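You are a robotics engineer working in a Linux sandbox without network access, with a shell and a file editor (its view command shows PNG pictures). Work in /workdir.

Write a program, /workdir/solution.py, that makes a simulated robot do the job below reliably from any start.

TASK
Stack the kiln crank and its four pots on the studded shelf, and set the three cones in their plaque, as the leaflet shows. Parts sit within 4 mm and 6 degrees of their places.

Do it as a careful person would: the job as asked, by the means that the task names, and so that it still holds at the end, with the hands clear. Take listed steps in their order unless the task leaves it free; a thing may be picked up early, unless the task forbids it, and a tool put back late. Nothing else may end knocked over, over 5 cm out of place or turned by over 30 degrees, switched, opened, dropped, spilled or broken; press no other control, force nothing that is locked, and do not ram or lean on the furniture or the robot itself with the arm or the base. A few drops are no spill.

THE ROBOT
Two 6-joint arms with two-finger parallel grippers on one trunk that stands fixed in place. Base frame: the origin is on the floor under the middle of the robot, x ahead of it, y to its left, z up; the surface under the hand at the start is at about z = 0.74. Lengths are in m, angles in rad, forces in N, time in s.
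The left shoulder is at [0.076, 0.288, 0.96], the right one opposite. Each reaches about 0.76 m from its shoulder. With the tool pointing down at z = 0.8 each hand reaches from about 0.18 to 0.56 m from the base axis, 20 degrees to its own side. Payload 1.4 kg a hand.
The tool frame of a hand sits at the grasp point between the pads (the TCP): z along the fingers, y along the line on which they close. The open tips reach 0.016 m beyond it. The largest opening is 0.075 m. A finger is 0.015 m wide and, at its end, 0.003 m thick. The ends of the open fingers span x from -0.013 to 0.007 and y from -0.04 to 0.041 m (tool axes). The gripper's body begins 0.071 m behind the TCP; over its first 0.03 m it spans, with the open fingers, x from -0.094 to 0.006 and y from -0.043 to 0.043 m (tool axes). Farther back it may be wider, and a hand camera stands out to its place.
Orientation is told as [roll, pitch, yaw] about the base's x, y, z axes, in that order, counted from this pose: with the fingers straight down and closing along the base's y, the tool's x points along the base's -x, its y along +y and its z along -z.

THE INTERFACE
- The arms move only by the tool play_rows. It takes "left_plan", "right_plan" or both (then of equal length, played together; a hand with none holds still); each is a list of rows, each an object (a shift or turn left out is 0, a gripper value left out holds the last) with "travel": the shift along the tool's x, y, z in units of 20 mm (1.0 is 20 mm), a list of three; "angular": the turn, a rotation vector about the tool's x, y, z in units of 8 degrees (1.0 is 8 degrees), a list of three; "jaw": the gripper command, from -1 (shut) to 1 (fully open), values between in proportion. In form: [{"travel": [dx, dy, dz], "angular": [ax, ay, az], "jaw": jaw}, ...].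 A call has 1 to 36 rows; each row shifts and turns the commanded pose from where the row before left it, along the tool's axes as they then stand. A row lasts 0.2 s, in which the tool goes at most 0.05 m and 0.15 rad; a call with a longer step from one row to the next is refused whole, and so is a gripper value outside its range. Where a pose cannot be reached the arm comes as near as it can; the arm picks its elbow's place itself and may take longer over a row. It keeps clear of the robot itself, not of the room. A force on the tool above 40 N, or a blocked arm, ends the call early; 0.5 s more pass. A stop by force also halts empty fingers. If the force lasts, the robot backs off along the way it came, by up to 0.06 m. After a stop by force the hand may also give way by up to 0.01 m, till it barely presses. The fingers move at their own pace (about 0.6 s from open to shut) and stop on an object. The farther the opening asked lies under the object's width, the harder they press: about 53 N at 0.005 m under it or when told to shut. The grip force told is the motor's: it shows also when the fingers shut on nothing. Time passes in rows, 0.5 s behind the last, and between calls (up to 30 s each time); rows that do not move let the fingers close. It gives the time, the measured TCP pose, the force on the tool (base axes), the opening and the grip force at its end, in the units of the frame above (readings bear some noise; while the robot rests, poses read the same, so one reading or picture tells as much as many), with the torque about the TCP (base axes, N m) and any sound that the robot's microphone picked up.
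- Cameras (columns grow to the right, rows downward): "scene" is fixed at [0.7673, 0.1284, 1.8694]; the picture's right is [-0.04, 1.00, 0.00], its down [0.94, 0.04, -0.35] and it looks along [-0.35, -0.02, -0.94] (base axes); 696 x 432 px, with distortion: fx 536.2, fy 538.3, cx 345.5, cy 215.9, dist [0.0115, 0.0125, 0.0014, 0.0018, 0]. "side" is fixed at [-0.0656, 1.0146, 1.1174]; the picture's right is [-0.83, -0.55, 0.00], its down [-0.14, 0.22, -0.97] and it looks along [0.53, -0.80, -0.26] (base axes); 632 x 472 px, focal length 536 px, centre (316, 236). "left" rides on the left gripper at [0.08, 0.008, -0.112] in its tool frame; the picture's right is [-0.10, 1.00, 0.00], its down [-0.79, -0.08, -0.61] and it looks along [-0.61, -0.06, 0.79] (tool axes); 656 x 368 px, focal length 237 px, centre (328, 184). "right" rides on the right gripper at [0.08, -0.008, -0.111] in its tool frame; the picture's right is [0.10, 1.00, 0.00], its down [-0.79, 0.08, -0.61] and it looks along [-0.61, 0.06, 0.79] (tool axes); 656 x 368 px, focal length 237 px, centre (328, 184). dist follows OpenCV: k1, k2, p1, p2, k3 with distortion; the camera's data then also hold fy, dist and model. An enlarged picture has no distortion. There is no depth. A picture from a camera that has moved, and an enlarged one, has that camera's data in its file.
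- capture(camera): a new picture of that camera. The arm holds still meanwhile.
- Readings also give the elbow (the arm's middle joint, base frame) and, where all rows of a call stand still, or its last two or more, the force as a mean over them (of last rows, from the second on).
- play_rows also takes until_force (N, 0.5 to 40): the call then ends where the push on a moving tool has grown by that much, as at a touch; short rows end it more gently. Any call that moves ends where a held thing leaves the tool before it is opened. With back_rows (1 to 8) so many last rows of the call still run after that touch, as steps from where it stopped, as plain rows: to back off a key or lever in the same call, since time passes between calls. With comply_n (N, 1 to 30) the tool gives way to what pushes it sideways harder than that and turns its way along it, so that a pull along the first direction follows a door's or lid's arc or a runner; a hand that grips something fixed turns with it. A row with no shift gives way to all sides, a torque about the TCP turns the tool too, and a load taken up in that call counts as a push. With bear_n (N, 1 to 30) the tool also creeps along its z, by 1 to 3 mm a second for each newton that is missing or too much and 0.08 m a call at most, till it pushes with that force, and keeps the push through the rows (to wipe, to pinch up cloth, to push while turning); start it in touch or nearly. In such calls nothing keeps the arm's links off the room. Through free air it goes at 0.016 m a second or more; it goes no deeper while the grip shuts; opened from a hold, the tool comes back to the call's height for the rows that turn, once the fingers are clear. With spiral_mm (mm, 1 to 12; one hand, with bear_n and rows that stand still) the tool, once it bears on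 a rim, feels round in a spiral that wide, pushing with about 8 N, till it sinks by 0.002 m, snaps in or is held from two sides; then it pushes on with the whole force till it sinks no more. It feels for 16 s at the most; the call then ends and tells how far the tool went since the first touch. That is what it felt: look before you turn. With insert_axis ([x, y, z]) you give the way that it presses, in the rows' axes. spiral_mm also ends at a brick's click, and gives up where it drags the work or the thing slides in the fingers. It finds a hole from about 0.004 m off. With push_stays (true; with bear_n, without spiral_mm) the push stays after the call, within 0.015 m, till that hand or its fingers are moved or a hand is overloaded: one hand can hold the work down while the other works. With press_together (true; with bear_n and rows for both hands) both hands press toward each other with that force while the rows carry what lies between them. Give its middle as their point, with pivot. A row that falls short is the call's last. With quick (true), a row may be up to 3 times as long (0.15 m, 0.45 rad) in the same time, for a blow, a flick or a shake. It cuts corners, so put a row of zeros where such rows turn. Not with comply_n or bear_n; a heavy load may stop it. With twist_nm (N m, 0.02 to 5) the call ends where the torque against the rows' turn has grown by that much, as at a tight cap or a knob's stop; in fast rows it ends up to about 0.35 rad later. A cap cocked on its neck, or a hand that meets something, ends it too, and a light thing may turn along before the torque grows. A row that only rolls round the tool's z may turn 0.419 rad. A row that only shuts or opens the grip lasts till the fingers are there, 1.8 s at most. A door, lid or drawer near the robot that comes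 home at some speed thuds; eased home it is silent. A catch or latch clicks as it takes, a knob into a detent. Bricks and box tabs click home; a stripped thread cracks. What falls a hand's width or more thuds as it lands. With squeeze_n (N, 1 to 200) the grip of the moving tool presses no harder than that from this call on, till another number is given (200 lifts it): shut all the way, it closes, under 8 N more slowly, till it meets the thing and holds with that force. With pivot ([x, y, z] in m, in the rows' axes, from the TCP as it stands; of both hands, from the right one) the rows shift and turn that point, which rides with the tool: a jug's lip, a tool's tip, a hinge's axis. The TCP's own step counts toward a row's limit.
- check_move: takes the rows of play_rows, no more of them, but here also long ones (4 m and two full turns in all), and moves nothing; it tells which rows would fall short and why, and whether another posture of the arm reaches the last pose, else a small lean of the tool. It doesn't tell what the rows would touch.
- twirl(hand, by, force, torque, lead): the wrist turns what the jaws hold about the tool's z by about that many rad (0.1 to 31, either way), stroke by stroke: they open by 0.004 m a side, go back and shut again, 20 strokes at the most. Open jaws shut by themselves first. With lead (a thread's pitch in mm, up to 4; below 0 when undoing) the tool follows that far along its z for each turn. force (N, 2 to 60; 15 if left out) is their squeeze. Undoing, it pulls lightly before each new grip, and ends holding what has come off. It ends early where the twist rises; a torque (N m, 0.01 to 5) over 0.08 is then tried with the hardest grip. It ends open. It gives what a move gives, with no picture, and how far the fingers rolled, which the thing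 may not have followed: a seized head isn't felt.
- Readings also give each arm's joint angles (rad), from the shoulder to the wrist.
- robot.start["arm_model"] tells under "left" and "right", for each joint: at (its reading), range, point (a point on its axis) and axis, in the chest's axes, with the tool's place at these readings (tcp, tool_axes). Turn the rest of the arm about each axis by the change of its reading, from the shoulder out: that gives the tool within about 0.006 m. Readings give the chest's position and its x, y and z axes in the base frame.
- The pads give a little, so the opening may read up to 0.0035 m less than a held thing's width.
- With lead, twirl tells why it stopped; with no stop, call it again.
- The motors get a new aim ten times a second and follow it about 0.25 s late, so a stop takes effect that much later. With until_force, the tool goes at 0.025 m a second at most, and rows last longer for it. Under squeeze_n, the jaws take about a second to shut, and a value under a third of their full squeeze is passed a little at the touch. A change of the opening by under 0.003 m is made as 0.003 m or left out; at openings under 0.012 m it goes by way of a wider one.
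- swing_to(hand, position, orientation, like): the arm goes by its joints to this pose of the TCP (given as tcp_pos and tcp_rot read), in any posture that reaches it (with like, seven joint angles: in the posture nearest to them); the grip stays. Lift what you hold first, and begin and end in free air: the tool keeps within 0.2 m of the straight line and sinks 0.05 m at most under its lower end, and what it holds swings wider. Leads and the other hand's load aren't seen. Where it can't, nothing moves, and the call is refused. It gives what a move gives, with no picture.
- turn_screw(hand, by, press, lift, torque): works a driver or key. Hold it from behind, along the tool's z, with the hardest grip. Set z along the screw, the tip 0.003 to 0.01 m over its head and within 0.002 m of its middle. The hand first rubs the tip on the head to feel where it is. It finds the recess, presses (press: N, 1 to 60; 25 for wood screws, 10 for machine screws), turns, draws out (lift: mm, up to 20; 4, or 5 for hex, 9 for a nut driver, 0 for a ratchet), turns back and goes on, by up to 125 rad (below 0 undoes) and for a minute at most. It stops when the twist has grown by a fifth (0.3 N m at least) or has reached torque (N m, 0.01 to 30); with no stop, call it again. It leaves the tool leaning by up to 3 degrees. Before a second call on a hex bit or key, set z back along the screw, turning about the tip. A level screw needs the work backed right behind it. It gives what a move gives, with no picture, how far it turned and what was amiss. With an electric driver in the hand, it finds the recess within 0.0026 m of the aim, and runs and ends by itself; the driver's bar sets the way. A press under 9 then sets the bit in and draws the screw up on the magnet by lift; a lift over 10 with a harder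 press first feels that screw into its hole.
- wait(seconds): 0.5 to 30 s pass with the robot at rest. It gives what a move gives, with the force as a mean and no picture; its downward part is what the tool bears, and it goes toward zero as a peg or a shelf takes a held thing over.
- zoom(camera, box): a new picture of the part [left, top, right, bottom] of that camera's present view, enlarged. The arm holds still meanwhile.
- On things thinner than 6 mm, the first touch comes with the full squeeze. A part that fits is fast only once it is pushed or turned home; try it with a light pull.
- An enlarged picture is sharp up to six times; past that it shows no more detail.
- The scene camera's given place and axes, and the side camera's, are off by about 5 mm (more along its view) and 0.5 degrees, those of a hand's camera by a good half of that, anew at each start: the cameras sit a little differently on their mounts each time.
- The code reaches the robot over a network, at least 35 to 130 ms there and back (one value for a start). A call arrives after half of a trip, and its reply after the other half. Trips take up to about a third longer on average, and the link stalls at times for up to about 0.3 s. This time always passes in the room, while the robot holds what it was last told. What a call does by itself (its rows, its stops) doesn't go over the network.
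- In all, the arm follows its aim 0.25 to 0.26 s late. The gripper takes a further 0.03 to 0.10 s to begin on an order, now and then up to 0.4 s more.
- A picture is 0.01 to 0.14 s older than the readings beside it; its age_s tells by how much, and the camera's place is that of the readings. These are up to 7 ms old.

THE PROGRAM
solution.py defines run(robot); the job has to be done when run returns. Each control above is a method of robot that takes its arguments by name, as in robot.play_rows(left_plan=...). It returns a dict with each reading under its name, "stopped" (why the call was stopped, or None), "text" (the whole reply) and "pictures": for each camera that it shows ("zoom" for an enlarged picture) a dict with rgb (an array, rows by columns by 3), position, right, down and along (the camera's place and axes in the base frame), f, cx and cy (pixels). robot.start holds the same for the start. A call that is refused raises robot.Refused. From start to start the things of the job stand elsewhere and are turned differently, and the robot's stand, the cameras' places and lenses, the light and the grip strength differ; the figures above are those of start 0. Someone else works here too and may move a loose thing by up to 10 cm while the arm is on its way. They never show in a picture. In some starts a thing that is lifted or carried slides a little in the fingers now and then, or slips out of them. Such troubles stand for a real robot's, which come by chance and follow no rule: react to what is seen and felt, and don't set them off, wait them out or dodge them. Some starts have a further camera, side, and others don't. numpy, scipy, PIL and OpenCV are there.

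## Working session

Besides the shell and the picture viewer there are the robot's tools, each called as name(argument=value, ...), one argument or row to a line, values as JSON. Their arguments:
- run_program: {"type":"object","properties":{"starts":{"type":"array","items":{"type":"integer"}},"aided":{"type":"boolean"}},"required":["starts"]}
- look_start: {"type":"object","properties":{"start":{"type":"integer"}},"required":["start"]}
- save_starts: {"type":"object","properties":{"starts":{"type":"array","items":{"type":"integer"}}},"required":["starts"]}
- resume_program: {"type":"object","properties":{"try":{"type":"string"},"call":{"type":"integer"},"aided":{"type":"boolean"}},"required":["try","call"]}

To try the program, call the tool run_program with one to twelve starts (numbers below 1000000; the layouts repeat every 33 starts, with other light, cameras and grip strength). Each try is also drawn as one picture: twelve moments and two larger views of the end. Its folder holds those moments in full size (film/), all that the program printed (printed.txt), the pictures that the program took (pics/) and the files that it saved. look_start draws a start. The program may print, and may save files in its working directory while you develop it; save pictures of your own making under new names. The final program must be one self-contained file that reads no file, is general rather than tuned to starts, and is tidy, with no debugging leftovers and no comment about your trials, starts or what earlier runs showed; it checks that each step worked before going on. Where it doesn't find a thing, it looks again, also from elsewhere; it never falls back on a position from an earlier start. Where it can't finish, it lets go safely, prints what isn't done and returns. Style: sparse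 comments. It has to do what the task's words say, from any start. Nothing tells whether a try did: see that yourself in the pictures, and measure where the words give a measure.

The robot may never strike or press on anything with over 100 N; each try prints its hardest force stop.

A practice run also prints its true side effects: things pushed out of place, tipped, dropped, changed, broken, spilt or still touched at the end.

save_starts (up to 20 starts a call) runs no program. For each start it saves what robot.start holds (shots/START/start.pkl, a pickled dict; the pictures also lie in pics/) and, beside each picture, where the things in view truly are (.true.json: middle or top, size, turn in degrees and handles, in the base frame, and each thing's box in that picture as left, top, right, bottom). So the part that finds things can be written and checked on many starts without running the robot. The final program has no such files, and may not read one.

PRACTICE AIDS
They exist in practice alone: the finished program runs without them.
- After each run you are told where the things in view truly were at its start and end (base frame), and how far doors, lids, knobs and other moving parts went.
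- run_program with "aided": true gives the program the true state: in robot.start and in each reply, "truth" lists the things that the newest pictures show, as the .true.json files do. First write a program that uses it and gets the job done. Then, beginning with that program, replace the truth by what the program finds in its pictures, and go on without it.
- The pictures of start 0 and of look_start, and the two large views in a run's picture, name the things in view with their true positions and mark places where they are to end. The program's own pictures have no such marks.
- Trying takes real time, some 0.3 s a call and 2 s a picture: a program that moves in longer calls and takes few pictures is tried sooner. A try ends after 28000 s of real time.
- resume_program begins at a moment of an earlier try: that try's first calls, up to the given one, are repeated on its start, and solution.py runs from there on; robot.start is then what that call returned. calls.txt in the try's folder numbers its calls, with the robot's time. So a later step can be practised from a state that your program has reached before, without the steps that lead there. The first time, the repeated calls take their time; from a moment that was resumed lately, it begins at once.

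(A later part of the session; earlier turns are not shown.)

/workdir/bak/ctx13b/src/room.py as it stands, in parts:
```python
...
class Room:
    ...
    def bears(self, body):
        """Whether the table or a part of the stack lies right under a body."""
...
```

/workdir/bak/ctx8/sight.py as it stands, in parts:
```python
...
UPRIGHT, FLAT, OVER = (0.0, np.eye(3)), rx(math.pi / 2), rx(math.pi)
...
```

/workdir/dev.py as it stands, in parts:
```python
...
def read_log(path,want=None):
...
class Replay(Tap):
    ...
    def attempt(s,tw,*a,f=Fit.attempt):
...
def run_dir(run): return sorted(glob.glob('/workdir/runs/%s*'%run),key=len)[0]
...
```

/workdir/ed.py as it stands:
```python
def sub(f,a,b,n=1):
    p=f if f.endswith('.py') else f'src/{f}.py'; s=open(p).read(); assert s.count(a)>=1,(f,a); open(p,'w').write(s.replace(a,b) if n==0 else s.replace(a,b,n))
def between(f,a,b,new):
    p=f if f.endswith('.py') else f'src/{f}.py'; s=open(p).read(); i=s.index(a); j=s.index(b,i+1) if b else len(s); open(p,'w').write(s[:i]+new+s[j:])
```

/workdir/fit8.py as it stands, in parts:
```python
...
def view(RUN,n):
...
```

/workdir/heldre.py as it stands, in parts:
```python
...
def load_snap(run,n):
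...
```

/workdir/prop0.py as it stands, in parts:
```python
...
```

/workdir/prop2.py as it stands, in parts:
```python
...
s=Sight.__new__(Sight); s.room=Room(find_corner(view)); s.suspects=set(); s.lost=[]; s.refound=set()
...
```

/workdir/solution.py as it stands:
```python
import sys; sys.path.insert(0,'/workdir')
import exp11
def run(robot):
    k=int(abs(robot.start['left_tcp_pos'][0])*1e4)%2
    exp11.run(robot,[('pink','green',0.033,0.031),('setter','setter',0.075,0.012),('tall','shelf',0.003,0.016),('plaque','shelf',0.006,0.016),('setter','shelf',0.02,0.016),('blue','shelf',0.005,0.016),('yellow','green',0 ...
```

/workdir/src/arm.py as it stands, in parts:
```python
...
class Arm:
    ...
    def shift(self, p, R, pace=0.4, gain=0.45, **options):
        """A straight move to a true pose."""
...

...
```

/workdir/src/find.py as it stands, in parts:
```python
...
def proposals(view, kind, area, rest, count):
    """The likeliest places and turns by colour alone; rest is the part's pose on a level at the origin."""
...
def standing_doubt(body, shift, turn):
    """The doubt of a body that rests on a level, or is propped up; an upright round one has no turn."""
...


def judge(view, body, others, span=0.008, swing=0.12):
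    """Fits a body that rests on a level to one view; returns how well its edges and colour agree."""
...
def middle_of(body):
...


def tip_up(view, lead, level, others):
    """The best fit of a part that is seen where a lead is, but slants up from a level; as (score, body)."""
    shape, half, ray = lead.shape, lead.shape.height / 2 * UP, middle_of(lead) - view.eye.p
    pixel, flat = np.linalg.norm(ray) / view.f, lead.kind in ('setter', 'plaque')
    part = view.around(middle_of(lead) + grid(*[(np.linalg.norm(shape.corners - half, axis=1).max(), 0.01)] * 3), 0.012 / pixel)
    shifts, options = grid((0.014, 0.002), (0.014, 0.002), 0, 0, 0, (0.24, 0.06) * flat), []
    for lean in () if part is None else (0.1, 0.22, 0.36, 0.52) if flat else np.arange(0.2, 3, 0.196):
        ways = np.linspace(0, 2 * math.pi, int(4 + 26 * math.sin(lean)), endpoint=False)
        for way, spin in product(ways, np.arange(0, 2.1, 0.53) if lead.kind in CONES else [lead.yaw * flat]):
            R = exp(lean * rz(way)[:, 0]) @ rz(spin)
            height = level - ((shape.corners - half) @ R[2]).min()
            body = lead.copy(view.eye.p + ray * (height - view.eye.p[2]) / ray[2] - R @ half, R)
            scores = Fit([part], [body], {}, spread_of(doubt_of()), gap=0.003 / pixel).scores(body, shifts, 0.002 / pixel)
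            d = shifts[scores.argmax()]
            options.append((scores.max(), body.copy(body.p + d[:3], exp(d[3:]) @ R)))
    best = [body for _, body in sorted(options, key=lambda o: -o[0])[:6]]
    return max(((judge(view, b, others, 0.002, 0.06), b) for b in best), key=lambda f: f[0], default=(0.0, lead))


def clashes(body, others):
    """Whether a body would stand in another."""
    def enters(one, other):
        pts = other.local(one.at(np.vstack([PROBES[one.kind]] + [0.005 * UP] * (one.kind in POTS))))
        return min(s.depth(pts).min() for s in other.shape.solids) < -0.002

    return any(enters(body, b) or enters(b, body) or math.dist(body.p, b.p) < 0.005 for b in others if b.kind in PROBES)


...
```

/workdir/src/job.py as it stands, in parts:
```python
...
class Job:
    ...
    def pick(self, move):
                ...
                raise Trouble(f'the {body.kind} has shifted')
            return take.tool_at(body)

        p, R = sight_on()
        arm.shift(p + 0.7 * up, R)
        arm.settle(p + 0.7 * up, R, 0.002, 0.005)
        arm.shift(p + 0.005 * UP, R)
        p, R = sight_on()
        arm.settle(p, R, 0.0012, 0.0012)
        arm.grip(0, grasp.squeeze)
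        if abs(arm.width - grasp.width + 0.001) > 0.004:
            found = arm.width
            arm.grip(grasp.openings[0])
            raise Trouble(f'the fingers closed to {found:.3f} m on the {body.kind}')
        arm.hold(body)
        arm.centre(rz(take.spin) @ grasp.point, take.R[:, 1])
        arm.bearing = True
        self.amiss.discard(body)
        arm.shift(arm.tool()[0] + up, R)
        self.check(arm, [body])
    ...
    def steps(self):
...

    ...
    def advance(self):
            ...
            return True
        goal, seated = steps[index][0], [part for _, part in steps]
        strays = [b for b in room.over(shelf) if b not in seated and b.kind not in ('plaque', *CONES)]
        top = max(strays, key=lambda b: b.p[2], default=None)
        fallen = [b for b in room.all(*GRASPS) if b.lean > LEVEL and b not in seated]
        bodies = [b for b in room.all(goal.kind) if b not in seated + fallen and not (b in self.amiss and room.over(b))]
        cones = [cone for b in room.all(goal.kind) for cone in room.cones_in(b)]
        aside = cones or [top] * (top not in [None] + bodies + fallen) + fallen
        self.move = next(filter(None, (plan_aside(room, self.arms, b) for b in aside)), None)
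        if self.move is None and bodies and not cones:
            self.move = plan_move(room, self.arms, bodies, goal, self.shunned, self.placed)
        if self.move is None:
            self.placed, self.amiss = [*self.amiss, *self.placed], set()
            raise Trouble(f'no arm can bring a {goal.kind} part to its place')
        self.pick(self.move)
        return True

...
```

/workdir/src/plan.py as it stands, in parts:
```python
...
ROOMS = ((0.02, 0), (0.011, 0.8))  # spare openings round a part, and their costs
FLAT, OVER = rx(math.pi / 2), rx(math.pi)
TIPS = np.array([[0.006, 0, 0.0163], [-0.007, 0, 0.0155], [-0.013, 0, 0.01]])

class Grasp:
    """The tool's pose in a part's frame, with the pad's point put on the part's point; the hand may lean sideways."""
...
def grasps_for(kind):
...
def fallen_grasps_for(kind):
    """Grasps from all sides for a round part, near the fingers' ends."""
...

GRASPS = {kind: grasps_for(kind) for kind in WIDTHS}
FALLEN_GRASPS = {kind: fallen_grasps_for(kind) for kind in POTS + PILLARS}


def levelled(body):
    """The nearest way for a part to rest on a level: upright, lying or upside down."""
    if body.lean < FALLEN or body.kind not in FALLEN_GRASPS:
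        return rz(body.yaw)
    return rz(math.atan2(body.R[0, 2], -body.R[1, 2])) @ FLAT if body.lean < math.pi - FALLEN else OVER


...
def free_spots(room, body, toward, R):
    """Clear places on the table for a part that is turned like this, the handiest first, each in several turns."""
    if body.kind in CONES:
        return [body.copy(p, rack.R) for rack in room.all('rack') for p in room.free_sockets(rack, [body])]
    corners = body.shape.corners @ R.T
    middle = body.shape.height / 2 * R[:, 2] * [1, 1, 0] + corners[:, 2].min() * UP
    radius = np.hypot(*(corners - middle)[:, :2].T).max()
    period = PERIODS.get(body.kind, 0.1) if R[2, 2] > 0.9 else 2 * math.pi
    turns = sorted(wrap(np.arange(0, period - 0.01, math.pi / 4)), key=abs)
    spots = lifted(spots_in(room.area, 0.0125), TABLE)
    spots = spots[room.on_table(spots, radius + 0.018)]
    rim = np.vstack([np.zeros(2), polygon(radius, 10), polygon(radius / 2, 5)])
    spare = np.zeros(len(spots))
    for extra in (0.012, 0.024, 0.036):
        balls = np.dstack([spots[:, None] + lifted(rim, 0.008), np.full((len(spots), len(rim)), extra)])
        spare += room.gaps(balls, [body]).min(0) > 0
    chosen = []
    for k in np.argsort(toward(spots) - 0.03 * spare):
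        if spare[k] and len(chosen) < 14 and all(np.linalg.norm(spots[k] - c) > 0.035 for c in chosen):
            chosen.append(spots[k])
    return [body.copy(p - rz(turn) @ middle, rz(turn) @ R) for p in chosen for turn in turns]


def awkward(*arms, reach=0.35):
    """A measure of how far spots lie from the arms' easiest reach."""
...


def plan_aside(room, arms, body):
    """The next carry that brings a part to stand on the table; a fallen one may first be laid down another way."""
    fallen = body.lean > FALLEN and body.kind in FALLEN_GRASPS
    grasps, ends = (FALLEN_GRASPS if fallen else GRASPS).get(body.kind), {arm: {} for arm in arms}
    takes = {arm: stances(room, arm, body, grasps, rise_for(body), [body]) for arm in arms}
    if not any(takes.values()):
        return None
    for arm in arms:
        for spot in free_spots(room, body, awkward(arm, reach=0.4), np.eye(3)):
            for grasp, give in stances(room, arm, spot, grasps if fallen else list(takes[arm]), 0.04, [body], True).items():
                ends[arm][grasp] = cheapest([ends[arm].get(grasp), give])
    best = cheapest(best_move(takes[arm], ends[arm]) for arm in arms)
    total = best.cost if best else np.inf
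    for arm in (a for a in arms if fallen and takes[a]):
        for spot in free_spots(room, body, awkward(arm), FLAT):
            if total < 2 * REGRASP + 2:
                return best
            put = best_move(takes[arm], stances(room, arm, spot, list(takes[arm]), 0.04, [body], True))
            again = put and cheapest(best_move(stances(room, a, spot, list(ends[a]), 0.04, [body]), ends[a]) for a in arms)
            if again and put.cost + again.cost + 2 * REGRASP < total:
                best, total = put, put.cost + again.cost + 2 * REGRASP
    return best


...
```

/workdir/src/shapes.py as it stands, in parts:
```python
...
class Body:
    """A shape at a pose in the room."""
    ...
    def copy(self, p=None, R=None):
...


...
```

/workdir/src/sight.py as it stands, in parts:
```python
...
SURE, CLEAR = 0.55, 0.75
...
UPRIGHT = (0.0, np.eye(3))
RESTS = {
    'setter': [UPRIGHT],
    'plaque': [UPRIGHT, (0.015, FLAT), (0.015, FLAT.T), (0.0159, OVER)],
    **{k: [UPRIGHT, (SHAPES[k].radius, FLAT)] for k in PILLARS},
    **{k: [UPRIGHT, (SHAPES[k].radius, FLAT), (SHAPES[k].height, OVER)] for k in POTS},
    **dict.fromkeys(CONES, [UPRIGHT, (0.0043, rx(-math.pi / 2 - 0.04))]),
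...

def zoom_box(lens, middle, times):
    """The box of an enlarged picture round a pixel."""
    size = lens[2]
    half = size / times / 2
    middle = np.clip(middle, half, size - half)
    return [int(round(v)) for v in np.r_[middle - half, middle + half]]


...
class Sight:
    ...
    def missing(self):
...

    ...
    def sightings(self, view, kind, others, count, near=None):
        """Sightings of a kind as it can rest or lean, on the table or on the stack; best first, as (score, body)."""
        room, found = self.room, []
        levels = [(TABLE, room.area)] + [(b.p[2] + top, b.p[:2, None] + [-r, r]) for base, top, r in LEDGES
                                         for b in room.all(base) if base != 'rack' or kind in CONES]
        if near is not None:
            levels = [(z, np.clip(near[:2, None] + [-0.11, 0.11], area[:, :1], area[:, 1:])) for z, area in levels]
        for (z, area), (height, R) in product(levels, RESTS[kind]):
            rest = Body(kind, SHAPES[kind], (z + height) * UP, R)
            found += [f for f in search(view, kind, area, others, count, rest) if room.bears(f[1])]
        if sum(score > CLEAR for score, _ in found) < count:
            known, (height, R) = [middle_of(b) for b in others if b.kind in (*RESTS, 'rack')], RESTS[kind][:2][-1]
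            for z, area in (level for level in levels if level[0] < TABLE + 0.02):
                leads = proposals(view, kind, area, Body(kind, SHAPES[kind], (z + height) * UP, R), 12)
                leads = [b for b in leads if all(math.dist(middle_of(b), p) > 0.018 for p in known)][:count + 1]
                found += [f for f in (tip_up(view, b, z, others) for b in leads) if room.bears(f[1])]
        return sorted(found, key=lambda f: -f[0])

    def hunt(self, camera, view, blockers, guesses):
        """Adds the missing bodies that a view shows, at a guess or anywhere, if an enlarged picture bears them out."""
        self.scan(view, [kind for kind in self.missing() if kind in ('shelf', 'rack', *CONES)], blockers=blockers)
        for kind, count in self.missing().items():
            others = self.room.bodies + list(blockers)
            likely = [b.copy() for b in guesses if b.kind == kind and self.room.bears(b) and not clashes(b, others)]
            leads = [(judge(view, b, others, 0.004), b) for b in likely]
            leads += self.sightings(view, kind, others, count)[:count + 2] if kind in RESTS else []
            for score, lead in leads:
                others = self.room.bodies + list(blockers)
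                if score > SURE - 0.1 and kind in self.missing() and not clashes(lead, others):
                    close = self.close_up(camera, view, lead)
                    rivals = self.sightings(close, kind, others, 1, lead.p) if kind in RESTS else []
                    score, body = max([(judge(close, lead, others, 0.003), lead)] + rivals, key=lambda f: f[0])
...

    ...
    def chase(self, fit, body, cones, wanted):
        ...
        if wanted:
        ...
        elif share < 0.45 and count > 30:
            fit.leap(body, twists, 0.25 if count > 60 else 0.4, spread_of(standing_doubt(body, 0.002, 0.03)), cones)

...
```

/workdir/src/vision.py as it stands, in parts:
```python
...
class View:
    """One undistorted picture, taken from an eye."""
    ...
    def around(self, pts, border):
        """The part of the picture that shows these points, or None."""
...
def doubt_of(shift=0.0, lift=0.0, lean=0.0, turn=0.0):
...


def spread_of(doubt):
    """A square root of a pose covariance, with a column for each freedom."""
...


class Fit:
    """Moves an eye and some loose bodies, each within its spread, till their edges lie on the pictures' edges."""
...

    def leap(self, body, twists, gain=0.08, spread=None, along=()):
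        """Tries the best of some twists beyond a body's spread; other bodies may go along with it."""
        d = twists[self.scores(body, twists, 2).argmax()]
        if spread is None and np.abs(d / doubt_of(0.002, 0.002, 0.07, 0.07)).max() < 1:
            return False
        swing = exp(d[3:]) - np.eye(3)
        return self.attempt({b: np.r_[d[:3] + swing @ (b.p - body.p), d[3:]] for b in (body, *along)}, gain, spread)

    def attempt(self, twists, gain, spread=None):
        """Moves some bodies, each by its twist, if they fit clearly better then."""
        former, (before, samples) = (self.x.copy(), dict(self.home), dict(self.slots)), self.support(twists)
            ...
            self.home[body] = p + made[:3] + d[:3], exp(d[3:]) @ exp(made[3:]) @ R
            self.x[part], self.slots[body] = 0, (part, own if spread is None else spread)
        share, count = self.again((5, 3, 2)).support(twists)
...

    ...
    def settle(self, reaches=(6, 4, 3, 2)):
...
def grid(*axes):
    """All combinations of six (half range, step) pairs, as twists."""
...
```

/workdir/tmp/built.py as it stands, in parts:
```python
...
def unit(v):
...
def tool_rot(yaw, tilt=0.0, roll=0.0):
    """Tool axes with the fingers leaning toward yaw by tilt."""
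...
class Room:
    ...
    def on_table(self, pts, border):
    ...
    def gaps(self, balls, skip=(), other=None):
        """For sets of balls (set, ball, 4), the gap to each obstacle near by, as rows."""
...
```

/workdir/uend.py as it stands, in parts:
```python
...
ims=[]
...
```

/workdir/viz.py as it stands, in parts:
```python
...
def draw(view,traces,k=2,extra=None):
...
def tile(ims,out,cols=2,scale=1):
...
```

View /workdir/tmp/a.png

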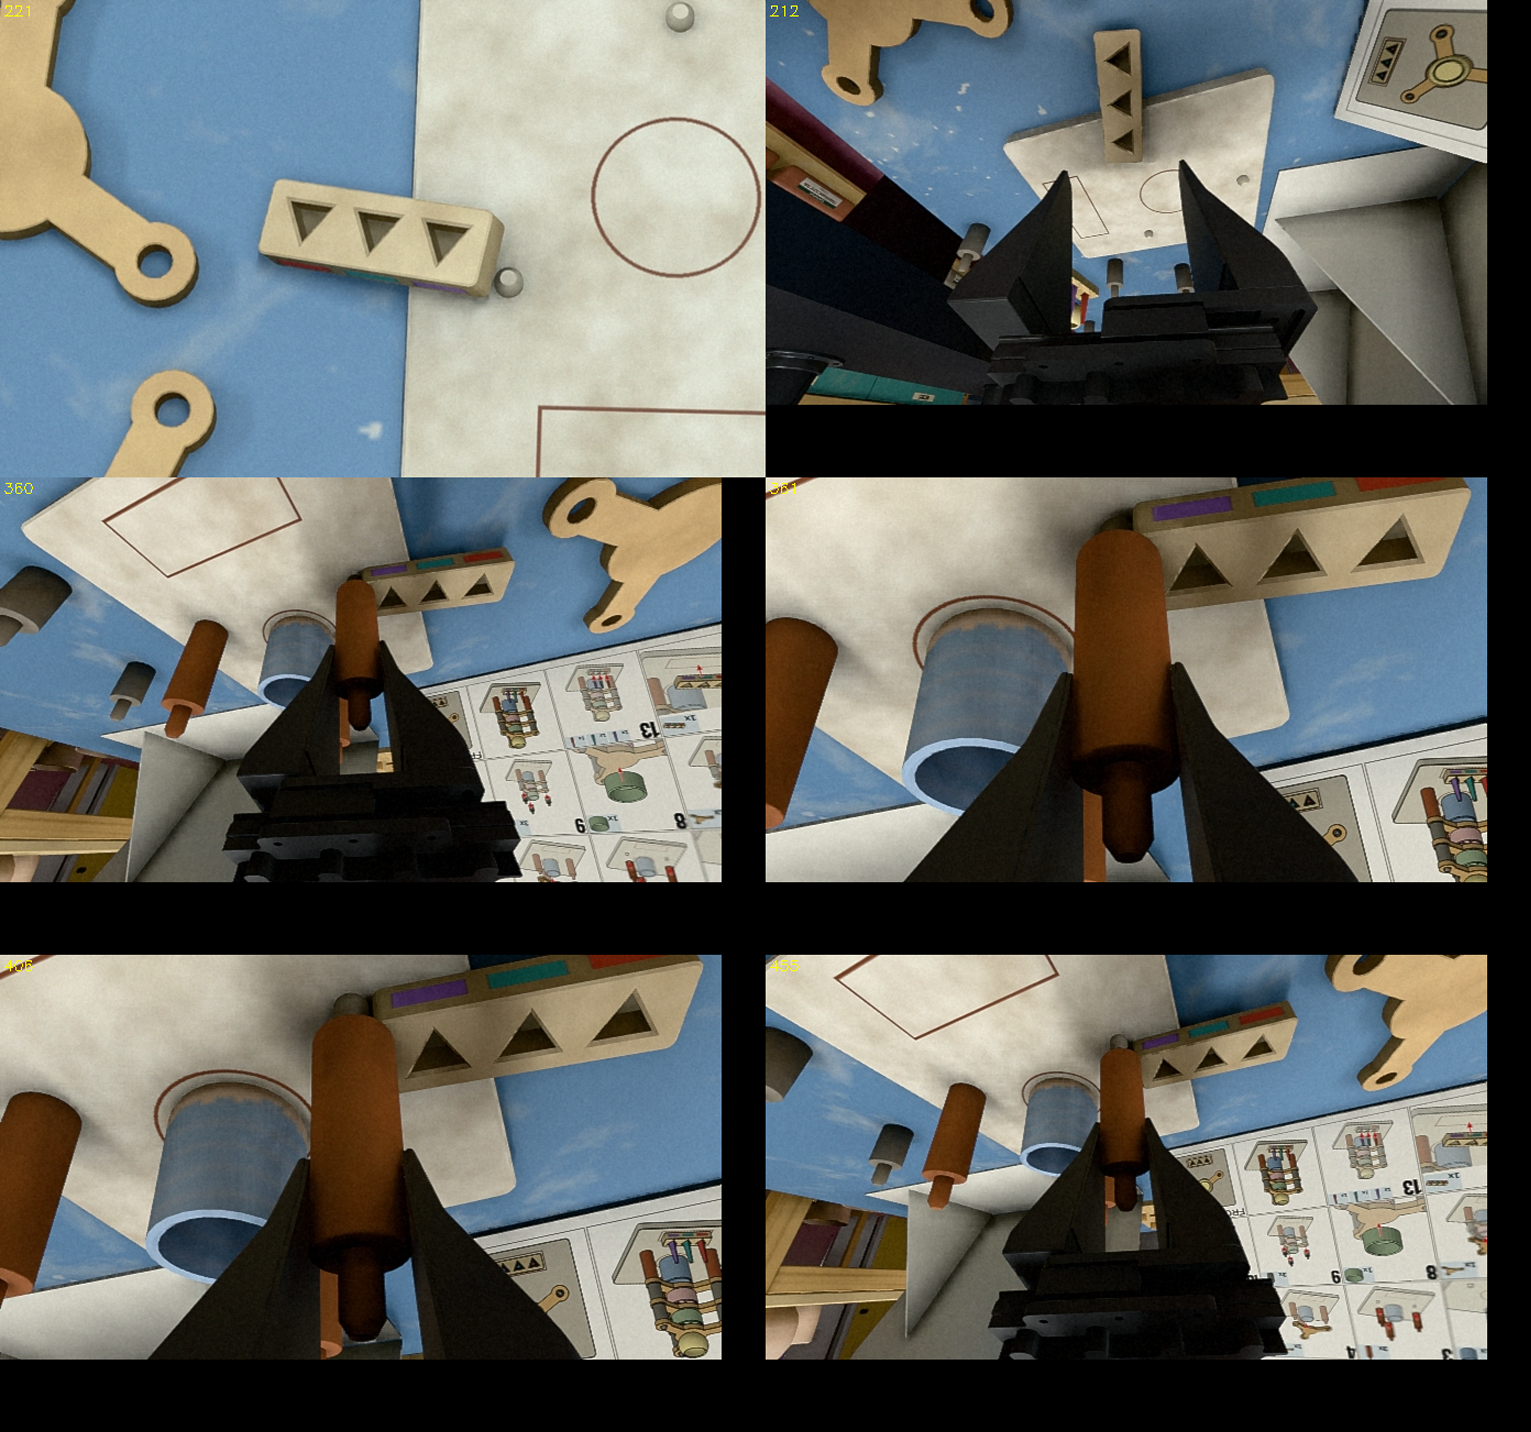

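```bash
cd /workdir && cat > tmp/e3.py <<'EOF'
import sys; sys.path.insert(0,'/workdir')
from ed import *
sub('sight',"""    'setter': [UPRIGHT],
    'plaque': [UPRIGHT, (0.015, FLAT), (0.015, FLAT.T), (0.0159, OVER)],
""","""    **dict.fromkeys(('setter', 'plaque'), [UPRIGHT]),
""")
between('sight',"        if sum(score > CLEAR for score","    def hunt(",'''        if sum(score > CLEAR for score, _ in found) < count:
            height, R = RESTS[kind][:2][-1]
            for z, area in (level for level in levels if level[0] < TABLE + 0.02):
                leads = proposals(view, kind, area, Body(kind, SHAPES[kind], (z + height) * UP, R), 12)
                leads = [b for b in leads if apart(view, b, others)][:count + 1]
                found += [(score, b) for score, b in (tip_up(view, lead, z, others) for lead in leads)
                          if apart(view, b, others) and room.bears(b)]
        return sorted(found, key=lambda f: -f[0])

''')
between('find','def tip_up(','def clashes(','''def apart(view, body, others):
    """Whether a body is seen elsewhere than the known parts that could be taken for it."""
    ray = unit(middle_of(body) - view.eye.p)
    alike = [b for b in others if b.kind in TINTS and b.kind != 'shelf' and (b.kind in CONES) == (body.kind in CONES)]
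    return all(np.linalg.norm(np.cross(middle_of(b) - view.eye.p, ray)) > 0.018 for b in alike)


def tip_up(view, lead, level, others):
    """The best fit of a part that is seen where a lead is, but slants up from a level; as (score, body)."""
    shape, half, ray = lead.shape, lead.shape.height / 2 * UP, middle_of(lead) - view.eye.p
    pixel, flat = np.linalg.norm(ray) / view.f, lead.kind in ('setter', 'plaque')
    size = np.linalg.norm(shape.corners - half, axis=1).max()
    part = view.around(middle_of(lead) + grid(*[(size, size)] * 3), 0.012 / pixel)
    spins = {'setter': [lead.yaw], 'plaque': [lead.yaw, lead.yaw + math.pi]}.get(lead.kind, [0.0])
    shifts, options = grid((0.014, 0.002), (0.014, 0.002), 0, 0, 0, (0.24, 0.06) * flat), []
    for lean in () if part is None else (0.1, 0.22, 0.36, 0.52) if flat else np.arange(0.2, 3, 0.196):
        ways = np.linspace(0, 2 * math.pi, int(4 + 26 * math.sin(lean)), endpoint=False)
        for way, spin in product(ways, np.arange(0, 2, 0.53) if lead.kind in CONES else spins):
            R = exp(lean * rz(way)[:, 0]) @ rz(spin)
            height = level - ((shape.corners - half) @ R[2]).min()
            body = lead.copy(view.eye.p + ray * (height - view.eye.p[2]) / ray[2] - R @ half, R)
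            scores = Fit([part], [body], {}, spread_of(doubt_of()), gap=0.003 / pixel).scores(body, shifts, 0.002 / pixel)
            d = shifts[scores.argmax()]
            options.append((scores.max(), body.copy(body.p + d[:3], exp(d[3:]) @ R)))
    best = [body for _, body in sorted(options, key=lambda o: -o[0])[:6]]
    return max(((judge(view, b, others, 0.002, 0.06), b) for b in best), key=lambda f: f[0], default=(0.0, lead))


''')
sub('sight',"spread_of(standing_doubt(body, 0.002, 0.03)), cones)","doubt_of(0.002, 0.002, 0.03, 0.03), cones)")
sub('vision',"def leap(self, body, twists, gain=0.08, spread=None, along=()):","def leap(self, body, twists, gain=0.08, doubt=None, along=()):")
sub('vision',"        if spread is None and np.abs(d","        if doubt is None and np.abs(d")
sub('vision',"for b in (body, *along)}, gain, spread)","for b in (body, *along)}, gain, doubt)")
sub('vision','''def attempt(self, twists, gain, spread=None):
        """Moves some bodies, each by its twist, if they fit clearly better then."""''','''def attempt(self, twists, gain, doubt=None):
        """Moves some bodies, each by its twist and perhaps with another doubt, if they fit clearly better then."""''')
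sub('vision',"(part, own if spread is None else spread)","(part, own if doubt is None else doubt[:, None] * (own > 0))")
EOF
python tmp/e3.py && python prop0.py && python prop2.py && cat > prop3.py <<'EOF'
# re-runs the search on logged pictures: RUN snapshot-call picture-call kind
import sys,time; import dev; from dev import *
from viz import draw,tile
dev.ROBOT=None; ims=[]
for a in sys.argv[1:]:
    run,n,call,kind=a.split(','); job,_=load_snap(run,int(n)); s=job.sight
    for i,(name,kw,r) in enumerate(read_log(run_dir(run)+'/log.pkl',{int(call)})):
        if i==int(call): break
    P=r['pictures']['zoom']; v=View(P,s.eye)
    for b in list(s.lost): pass
    others=list(s.room.bodies); t=time.time(); f=s.sightings(v,kind,others,1)
    print(a,'%.1fs'%(time.time()-t),s.missing(),[(round(float(c),2),b.p.round(3),round(b.lean,2),clashes(b,others)) for c,b in f[:4]])
    if f: ims.append(draw(v,Fit([v],[f[0][1]],{},spread_of(doubt_of()),others,gap=2).traces,1))
tile(ims,'tmp/a.png',2)
EOF
sed -i 's/^dev.ROBOT=None; ims/np.set_printoptions(precision=3); dev.ROBOT=None; ims/' prop3.py; python prop3.py 043_start22,212,221,plaque 043_start9,240,246,plaque 043_start9,270,278,setter 043_start2,310,325,plaque
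```

```text
(np.float32(0.9068068), 373)
3.7824244499206543 [(np.float32(0.81), array([ 0.596, -0.162,  0.781]), 2.38), (np.float32(0.81), array([ 0.596, -0.162,  0.781]), 2.38), (np.float32(0.7), array([ 0.597, -0.135,  0.768]), 1.57), (np.float32(0.41), array([ 0.596, -0.154,  0.77 ]), 3.14)]
2.9221866130828857 [(np.float32(0.81), array([ 0.596, -0.162,  0.781]), 2.38), (np.float32(0.8), array([ 0.596, -0.162,  0.781]), 2.38), (np.float32(0.62), array([ 0.597, -0.135,  0.768]), 1.57), (np.float32(0.31), array([ 0.596, -0.154,  0.77 ]), 3.14)]
[('green', np.float32(0.82)), ('short', np.float32(0.89)), ('short', np.float32(0.9)), ('short', np.float32(0.89))]
[('rack', array([ 0.417, -0.06 ,  0.74 ])), ('shelf', array([0.609, 0.089, 0.74 ])), ('teal', array([ 0.419, -0.024,  0.745]))]
0.5334877967834473 [(0.9, array([ 0.412, -0.098,  0.76 ]), 1.61, False), (0.36, array([ 0.417, -0.092,  0.74 ]), 0.0, False), (0.26, array([0.562, 0.024, 0.74 ]), 0.0, False), (0.24, array([0.564, 0.024, 0.756]), 0.0, False)]
043_start22,212,221,plaque 9.9s {'plaque': 1} [(0.78, array([0.433, 0.201, 0.749]), 0.28, False), (0.58, array([0.435, 0.203, 0.74 ]), 0.0, False), (0.54, array([0.436, 0.177, 0.743]), 0.33, False), (0.49, array([0.426, 0.174, 0.765]), 0.29, False)]
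043_start9,240,246,plaque 1.6s {'plaque': 1} [(0.91, array([0.664, 0.312, 0.756]), 0.0, False), (0.83, array([0.663, 0.317, 0.74 ]), 0.0, False), (0.36, array([0.719, 0.32 , 0.74 ]), 0.0, False), (0.31, array([0.656, 0.279, 0.74 ]), 0.0, False)]
043_start9,270,278,setter 6.5s {'setter': 1} [(0.86, array([0.555, 0.382, 0.753]), 0.19, False), (0.84, array([0.557, 0.38 , 0.758]), 0.2, False), (0.51, array([0.557, 0.38 , 0.756]), 0.0, False), (0.16, array([0.515, 0.423, 0.795]), 0.55, False)]
043_start2,310,325,plaque 1.5s {'plaque': 1} [(0.87, array([0.486, 0.055, 0.756]), 0.0, False), (0.69, array([0.485, 0.055, 0.74 ]), 0.0, False), (0.58, array([0.476, 0.029, 0.756]), 0.0, False), (0.56, array([0.479, 0.04 , 0.74 ]), 0.0, False)]
```

View /workdir/tmp/a.png

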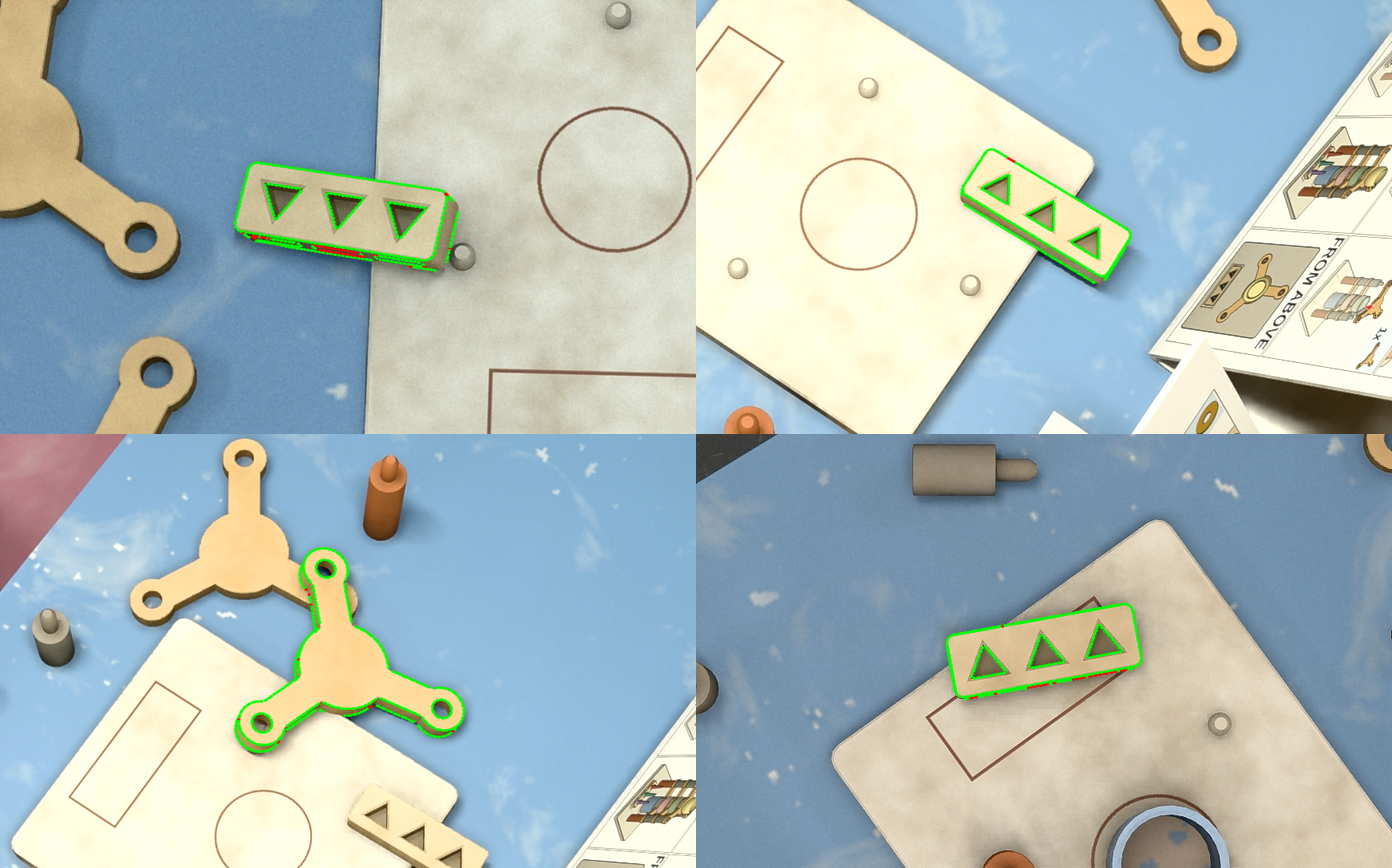

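```bash
cd /workdir && mkdir -p bak/ctx14a && cp -r src bak/ctx14a/ && cat > tmp/e4.py <<'EOF'
import sys; sys.path.insert(0,'/workdir')
from ed import *
sub('plan',"FLAT, OVER = rx(math.pi / 2), rx(math.pi)\n","""OVER = rx(math.pi)
LYING = {**dict.fromkeys(POTS + PILLARS, rx(math.pi / 2)), **dict.fromkeys(CONES, rx(math.pi / 2 + 0.04) @ rz(math.pi))}
""")
sub('plan','''GRASPS = {kind: grasps_for(kind) for kind in WIDTHS}
FALLEN_GRASPS = {kind: fallen_grasps_for(kind) for kind in POTS + PILLARS}
''','''def pinches_for(kind):
    """Grasps for a cone that lies on a face: the very tips of the fingers take that face by its edges."""
    out = []
    for t, z in product(np.radians([40, 45, 50, 55, 60, 65, 78, 90, 102, 114, 125, 135]), (0.024, 0.032)):
        for side in (1, -1):
            tip = TIPS[(TIPS @ tool_rot(side * math.pi / 2, side * t)[1]).argmax()]
            out.append(Grasp(kind, (0, 0.0033 - 0.041 * z, z), side * math.pi / 2, side * t, -1, 0, tip, 0.014 - 0.142 * z, 0.014))
    return out


GRASPS = {kind: grasps_for(kind) for kind in WIDTHS}
FALLEN_GRASPS = {kind: pinches_for(kind) if kind in CONES else fallen_grasps_for(kind) for kind in LYING}
''')
sub('plan','''body.kind not in FALLEN_GRASPS:
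        return rz(body.yaw)
    return rz(math.atan2(body.R[0, 2], -body.R[1, 2])) @ FLAT if''','''body.kind not in LYING:
        return rz(body.yaw)
    return rz(math.atan2(body.R[0, 2], -body.R[1, 2])) @ LYING[body.kind] if''')
sub('plan',"    if body.kind in CONES:\n        return [body.copy(p, rack.R)","    if body.kind in CONES and R[2, 2] > 0.9:\n        return [body.copy(p, rack.R)")
sub('plan',"def plan_aside(room, arms, body):","def plan_aside(room, arms, body, sockets=()):")
sub('plan','''brings a part to stand on the table; a fallen one may first be laid down another way."""''','''brings a part to stand on the table or in a socket; a fallen one may first be laid another way."""''')
sub('plan',"body.kind in FALLEN_GRASPS\n","body.kind in LYING\n")
sub('plan',"for spot in free_spots(room, body, awkward(arm, reach=0.4), np.eye(3)):","for spot in [*free_spots(room, body, awkward(arm, reach=0.4), np.eye(3)), *sockets]:")
sub('plan',"awkward(arm), FLAT)","awkward(arm), LYING[body.kind])")
between('sight',"    **{k: [UPRIGHT, (SHAPES[k].radius, FLAT)]","}\n\n\ndef zoom_box","""    **{k: [UPRIGHT, (SHAPES[k].radius, LYING[k])] for k in PILLARS},
    **{k: [UPRIGHT, (SHAPES[k].radius, LYING[k]), (SHAPES[k].height, OVER)] for k in POTS},
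    **{k: [UPRIGHT, (0.0043, LYING[k])] for k in CONES},
""")
sub('job',"""        arm.settle(p, R, 0.0012, 0.0012)
""","""        arm.settle(p, R, 0.0012, 0.0012)
        if body.kind in CONES and body.lean > FALLEN:
            arm.shift(p - 0.003 * UP, R, pace=0.15, gain=0)
""")
sub('job',"""        self.move = next(filter(None, (plan_aside(room, self.arms, b) for b in aside)), None)
""","""        moves = (plan_aside(room, self.arms, b, [goal] * (b.kind == goal.kind in CONES)) for b in aside)
        self.move = next(filter(None, moves), None)
""")
EOF
python tmp/e4.py && grep -n "FLAT" src/*.py; cat > conetest.py <<'EOF'
# offline: can a lying cone be planned upright in a finished room?
import sys,time; import dev; from dev import *
np.set_printoptions(precision=3); rng=np.random.default_rng(0)
for run in sys.argv[1:]:
    job=None
    for f in sorted(glob.glob(run_dir(run)+'/snap/*.pkl'))[::-1]:
        j,_=load_snap(run,int(f[-8:-4])); st=j.steps(); k=next((k for k,(g,p) in enumerate(st) if p is None),None)
        if k is not None and st[k][0].kind=='red' and not any(a.held for a in j.arms): job=j; goal=st[k][0]; break
    if job is None: print(run,'no snap'); continue
    room=job.room; red=room.one('red'); p0=red.p.copy(); out=[]
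    for _ in range(6):
        for _ in range(200):
            red.R=rz(rng.uniform(0,6.28))@LYING['red']; red.p=(p0+(goal.p-p0)*rng.uniform(0,1)+rng.normal(0,0.04,3))*[1,1,0]+(TABLE+0.0043)*UP
            c=red.at(red.shape.cover[:,:3])
            if room.gaps(np.c_[c,red.shape.cover[:,3]][None],[red]).min()>0.003 and room.on_table(c,0.005).all(): break
        t=time.time(); m=plan_aside(room,job.arms,red,[goal])
        out.append('none' if m is None else '%s %.1f'%('goal' if m.goal is goal else 'rack' if m.goal.lean<0.1 else 'lay',m.cost))
    print(run,out,'%.0fs'%(time.time()-t))
EOF
ls runs | grep -E "^(024|028|030)" | tr '\n' ' '; timeout 500 python conetest.py $(ls runs | grep -E "^(028|030)" | head -8)
```

```text
024_start11 024_start12 024_start14 024_start15 024_start16 024_start17 024_start18 024_start20 024_start21 024_start22 028_start25 028_start26 028_start27 028_start28 028_start29 028_start30 030_start14 030_start16 030_start25 030_start29 030_start30 030_start31 030_start32 030_start6 028_start25 no snap
028_start26 ['lay 1.3', 'none', 'lay 0.7', 'lay 0.6', 'lay 1.5', 'lay 1.4'] 1s
028_start27 ['goal 1.4', 'lay 0.9', 'goal 1.2', 'rack 0.8', 'goal 1.0', 'lay 0.8'] 0s
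028_start28 ['none', 'none', 'none', 'lay 0.9', 'lay 1.1', 'lay 1.9'] 1s
028_start29 no snap
028_start30 no snap
030_start14 no snap
030_start16 ['rack 6.4', 'lay 1.2', 'lay 1.2', 'rack 1.1', 'rack 1.0', 'rack 1.2'] 0s
```

```bash
cd /workdir && ls && cat mk.sh && cat exp11.py && wc -l src/*
```

```text
__pycache__
acc.py
ba.py
ba2.py
ba3.py
bak
build.py
cal1.py
cal2.py
cal3.py
cal4.py
cal5.py
calls.py
col.py
col2.py
col3.py
cone1.py
conelag.py
conetest.py
crop.py
dbg1.py
det1.py
dev.py
devlib.py
drift.py
drops.py
ed.py
ex.sh
ex6.py
ex6.sh
ex8.sh
exp1.py
exp10.py
exp11.py
exp2.py
exp3.py
exp4.py
exp5.py
exp6.py
exp7.py
exp8.py
exp9.py
falltest.py
final.py
fing.py
fing2.py
fit8.py
fit8b.py
furn.py
furn2.py
furn3.py
furn4.py
grip0.py
heldre.py
hunts.py
hunts2.py
inhand.py
inhand2.py
jams.py
keep.py
lag1.py
lag2.py
lag3.py
lay.py
leans.py
mapdraw.py
maps.py
meas0.py
mk.sh
montage.py
mos.py
moves.py
numfit.py
offline1.py
ortho0.py
out.txt
over.py
pics
pics.py
plantest.py
plantest2.py
plantest3.py
potmove.py
prior.py
prop0.py
prop1.py
prop2.py
prop3.py
rat2.py
rattle.py
rel.py
runs
sagdata.py
sagfit.py
sagfit2.py
sagfit3.py
sagfit4.py
setr.py
shots
sm.sh
solution.py
src
start0
state.py
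stitch.py
stk.py
surv.py
swap.py
t.py
t2.py
tmp
tri.py
trk.py
truth.py
uend.py
umeas.py
upics.py
viz.py
y1.py
y2.py
#!/bin/bash
# mk.sh [RUN CALL]: dev stub
if [ -n "$1" ]; then R=",resume=('$1',$2)"; fi
printf "import sys; sys.path.insert(0,'/workdir')\nimport dev\ndef run(robot): dev.main(robot$R)\n" > /workdir/solution.py
# dev only: parts are let go askew on the edge of other things, then found and set upright by the program's own steps
import sys; sys.path.insert(0,'/workdir')
import dev; from dev import *
def spill(job,kind,onto,out,top):
    room=job.room
    job.review()
    job.move=next(filter(None,(plan_aside(room,job.arms,b) for b in room.all(kind))),None)
    if job.move is None: return say('EXP no move',kind)
    job.pick(job.move); arm=job.move.take.arm; body=arm.held; grasp=job.move.take.grasp.as_held(arm.load); opts=[]
    for prop in room.all(onto):
        if prop is body: continue
        for a in np.arange(0,6.28,0.393):
            d=rz(a)[:,0]
            if onto=='shelf':
                l=d/max(abs(d[0])/(0.1+out),abs(d[1])/(0.113+out)); p=prop.at(l+[0,-0.0228,0])
                if min(abs(d[0]),abs(d[1]))>0.45: continue
            else: p=prop.p+out*d
            if not room.on_table(p,body.shape.radius+0.03): continue
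            for yaw in (0,0.7,1.4) if kind in PERIODS else (0,):
                g=body.copy(p+(top+0.003)*UP,rz(yaw+job.move.origin.yaw))
                free=min([np.linalg.norm((b.p-p)[:2])-b.shape.radius*(0.75 if b.kind in('shelf','setter') else 1) for b in room.bodies if b not in(body,prop)])-body.shape.radius*0.8
                for s in stances(room,arm,g,[grasp],RISE,[body],True,0.0).values(): opts.append((s.cost-60*min(free,0.06),s))
    if not opts: say('EXP nowhere',kind); return job.deliver(arm,0)
    s=min(opts,key=lambda o:o[0])[1]; over=lambda h:arm.tool_for(s.body.p+h*UP,s.body.R@rz(s.spin))
    job.go(arm,arm.joints(*over(RISE))); job.sight.look(arm); arm.settle(*over(0),0.002,0.002)
    arm.release(min(grasp.width+0.03,OPEN)); say('EXP let go',kind,'at',mm(body.p)); job.sight.lose(body); arm.pause(1); job.recover()
    return True
def tidy(job):
    for _ in range(12):
        try:
            job.review()
            if not any(a.held for a in job.arms) and not [b for b in job.room.all(*GRASPS) if b.lean>LEVEL]: return say('EXP tidy; missing',job.sight.missing())
            job.advance()
        except Trouble: job.recover()
    say('EXP gave up')
def run(robot,cases):
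    def body(robot):
        job=Job(robot); job.begin()
        for case in cases:
            try:
                if spill(job,*case): tidy(job)
            except Trouble: job.recover(); tidy(job)
        job.finish()
    dev.LIMIT[:]=[900,30]
    dev.main(robot,body)
      0 src/__pycache__
    298 src/arm.py
    203 src/find.py
    508 src/job.py
    117 src/kin.py
    235 src/plan.py
    161 src/room.py
    306 src/shapes.py
    344 src/sight.py
    335 src/vision.py
   2507 totalwc: src/__pycache__: Is a directory
```

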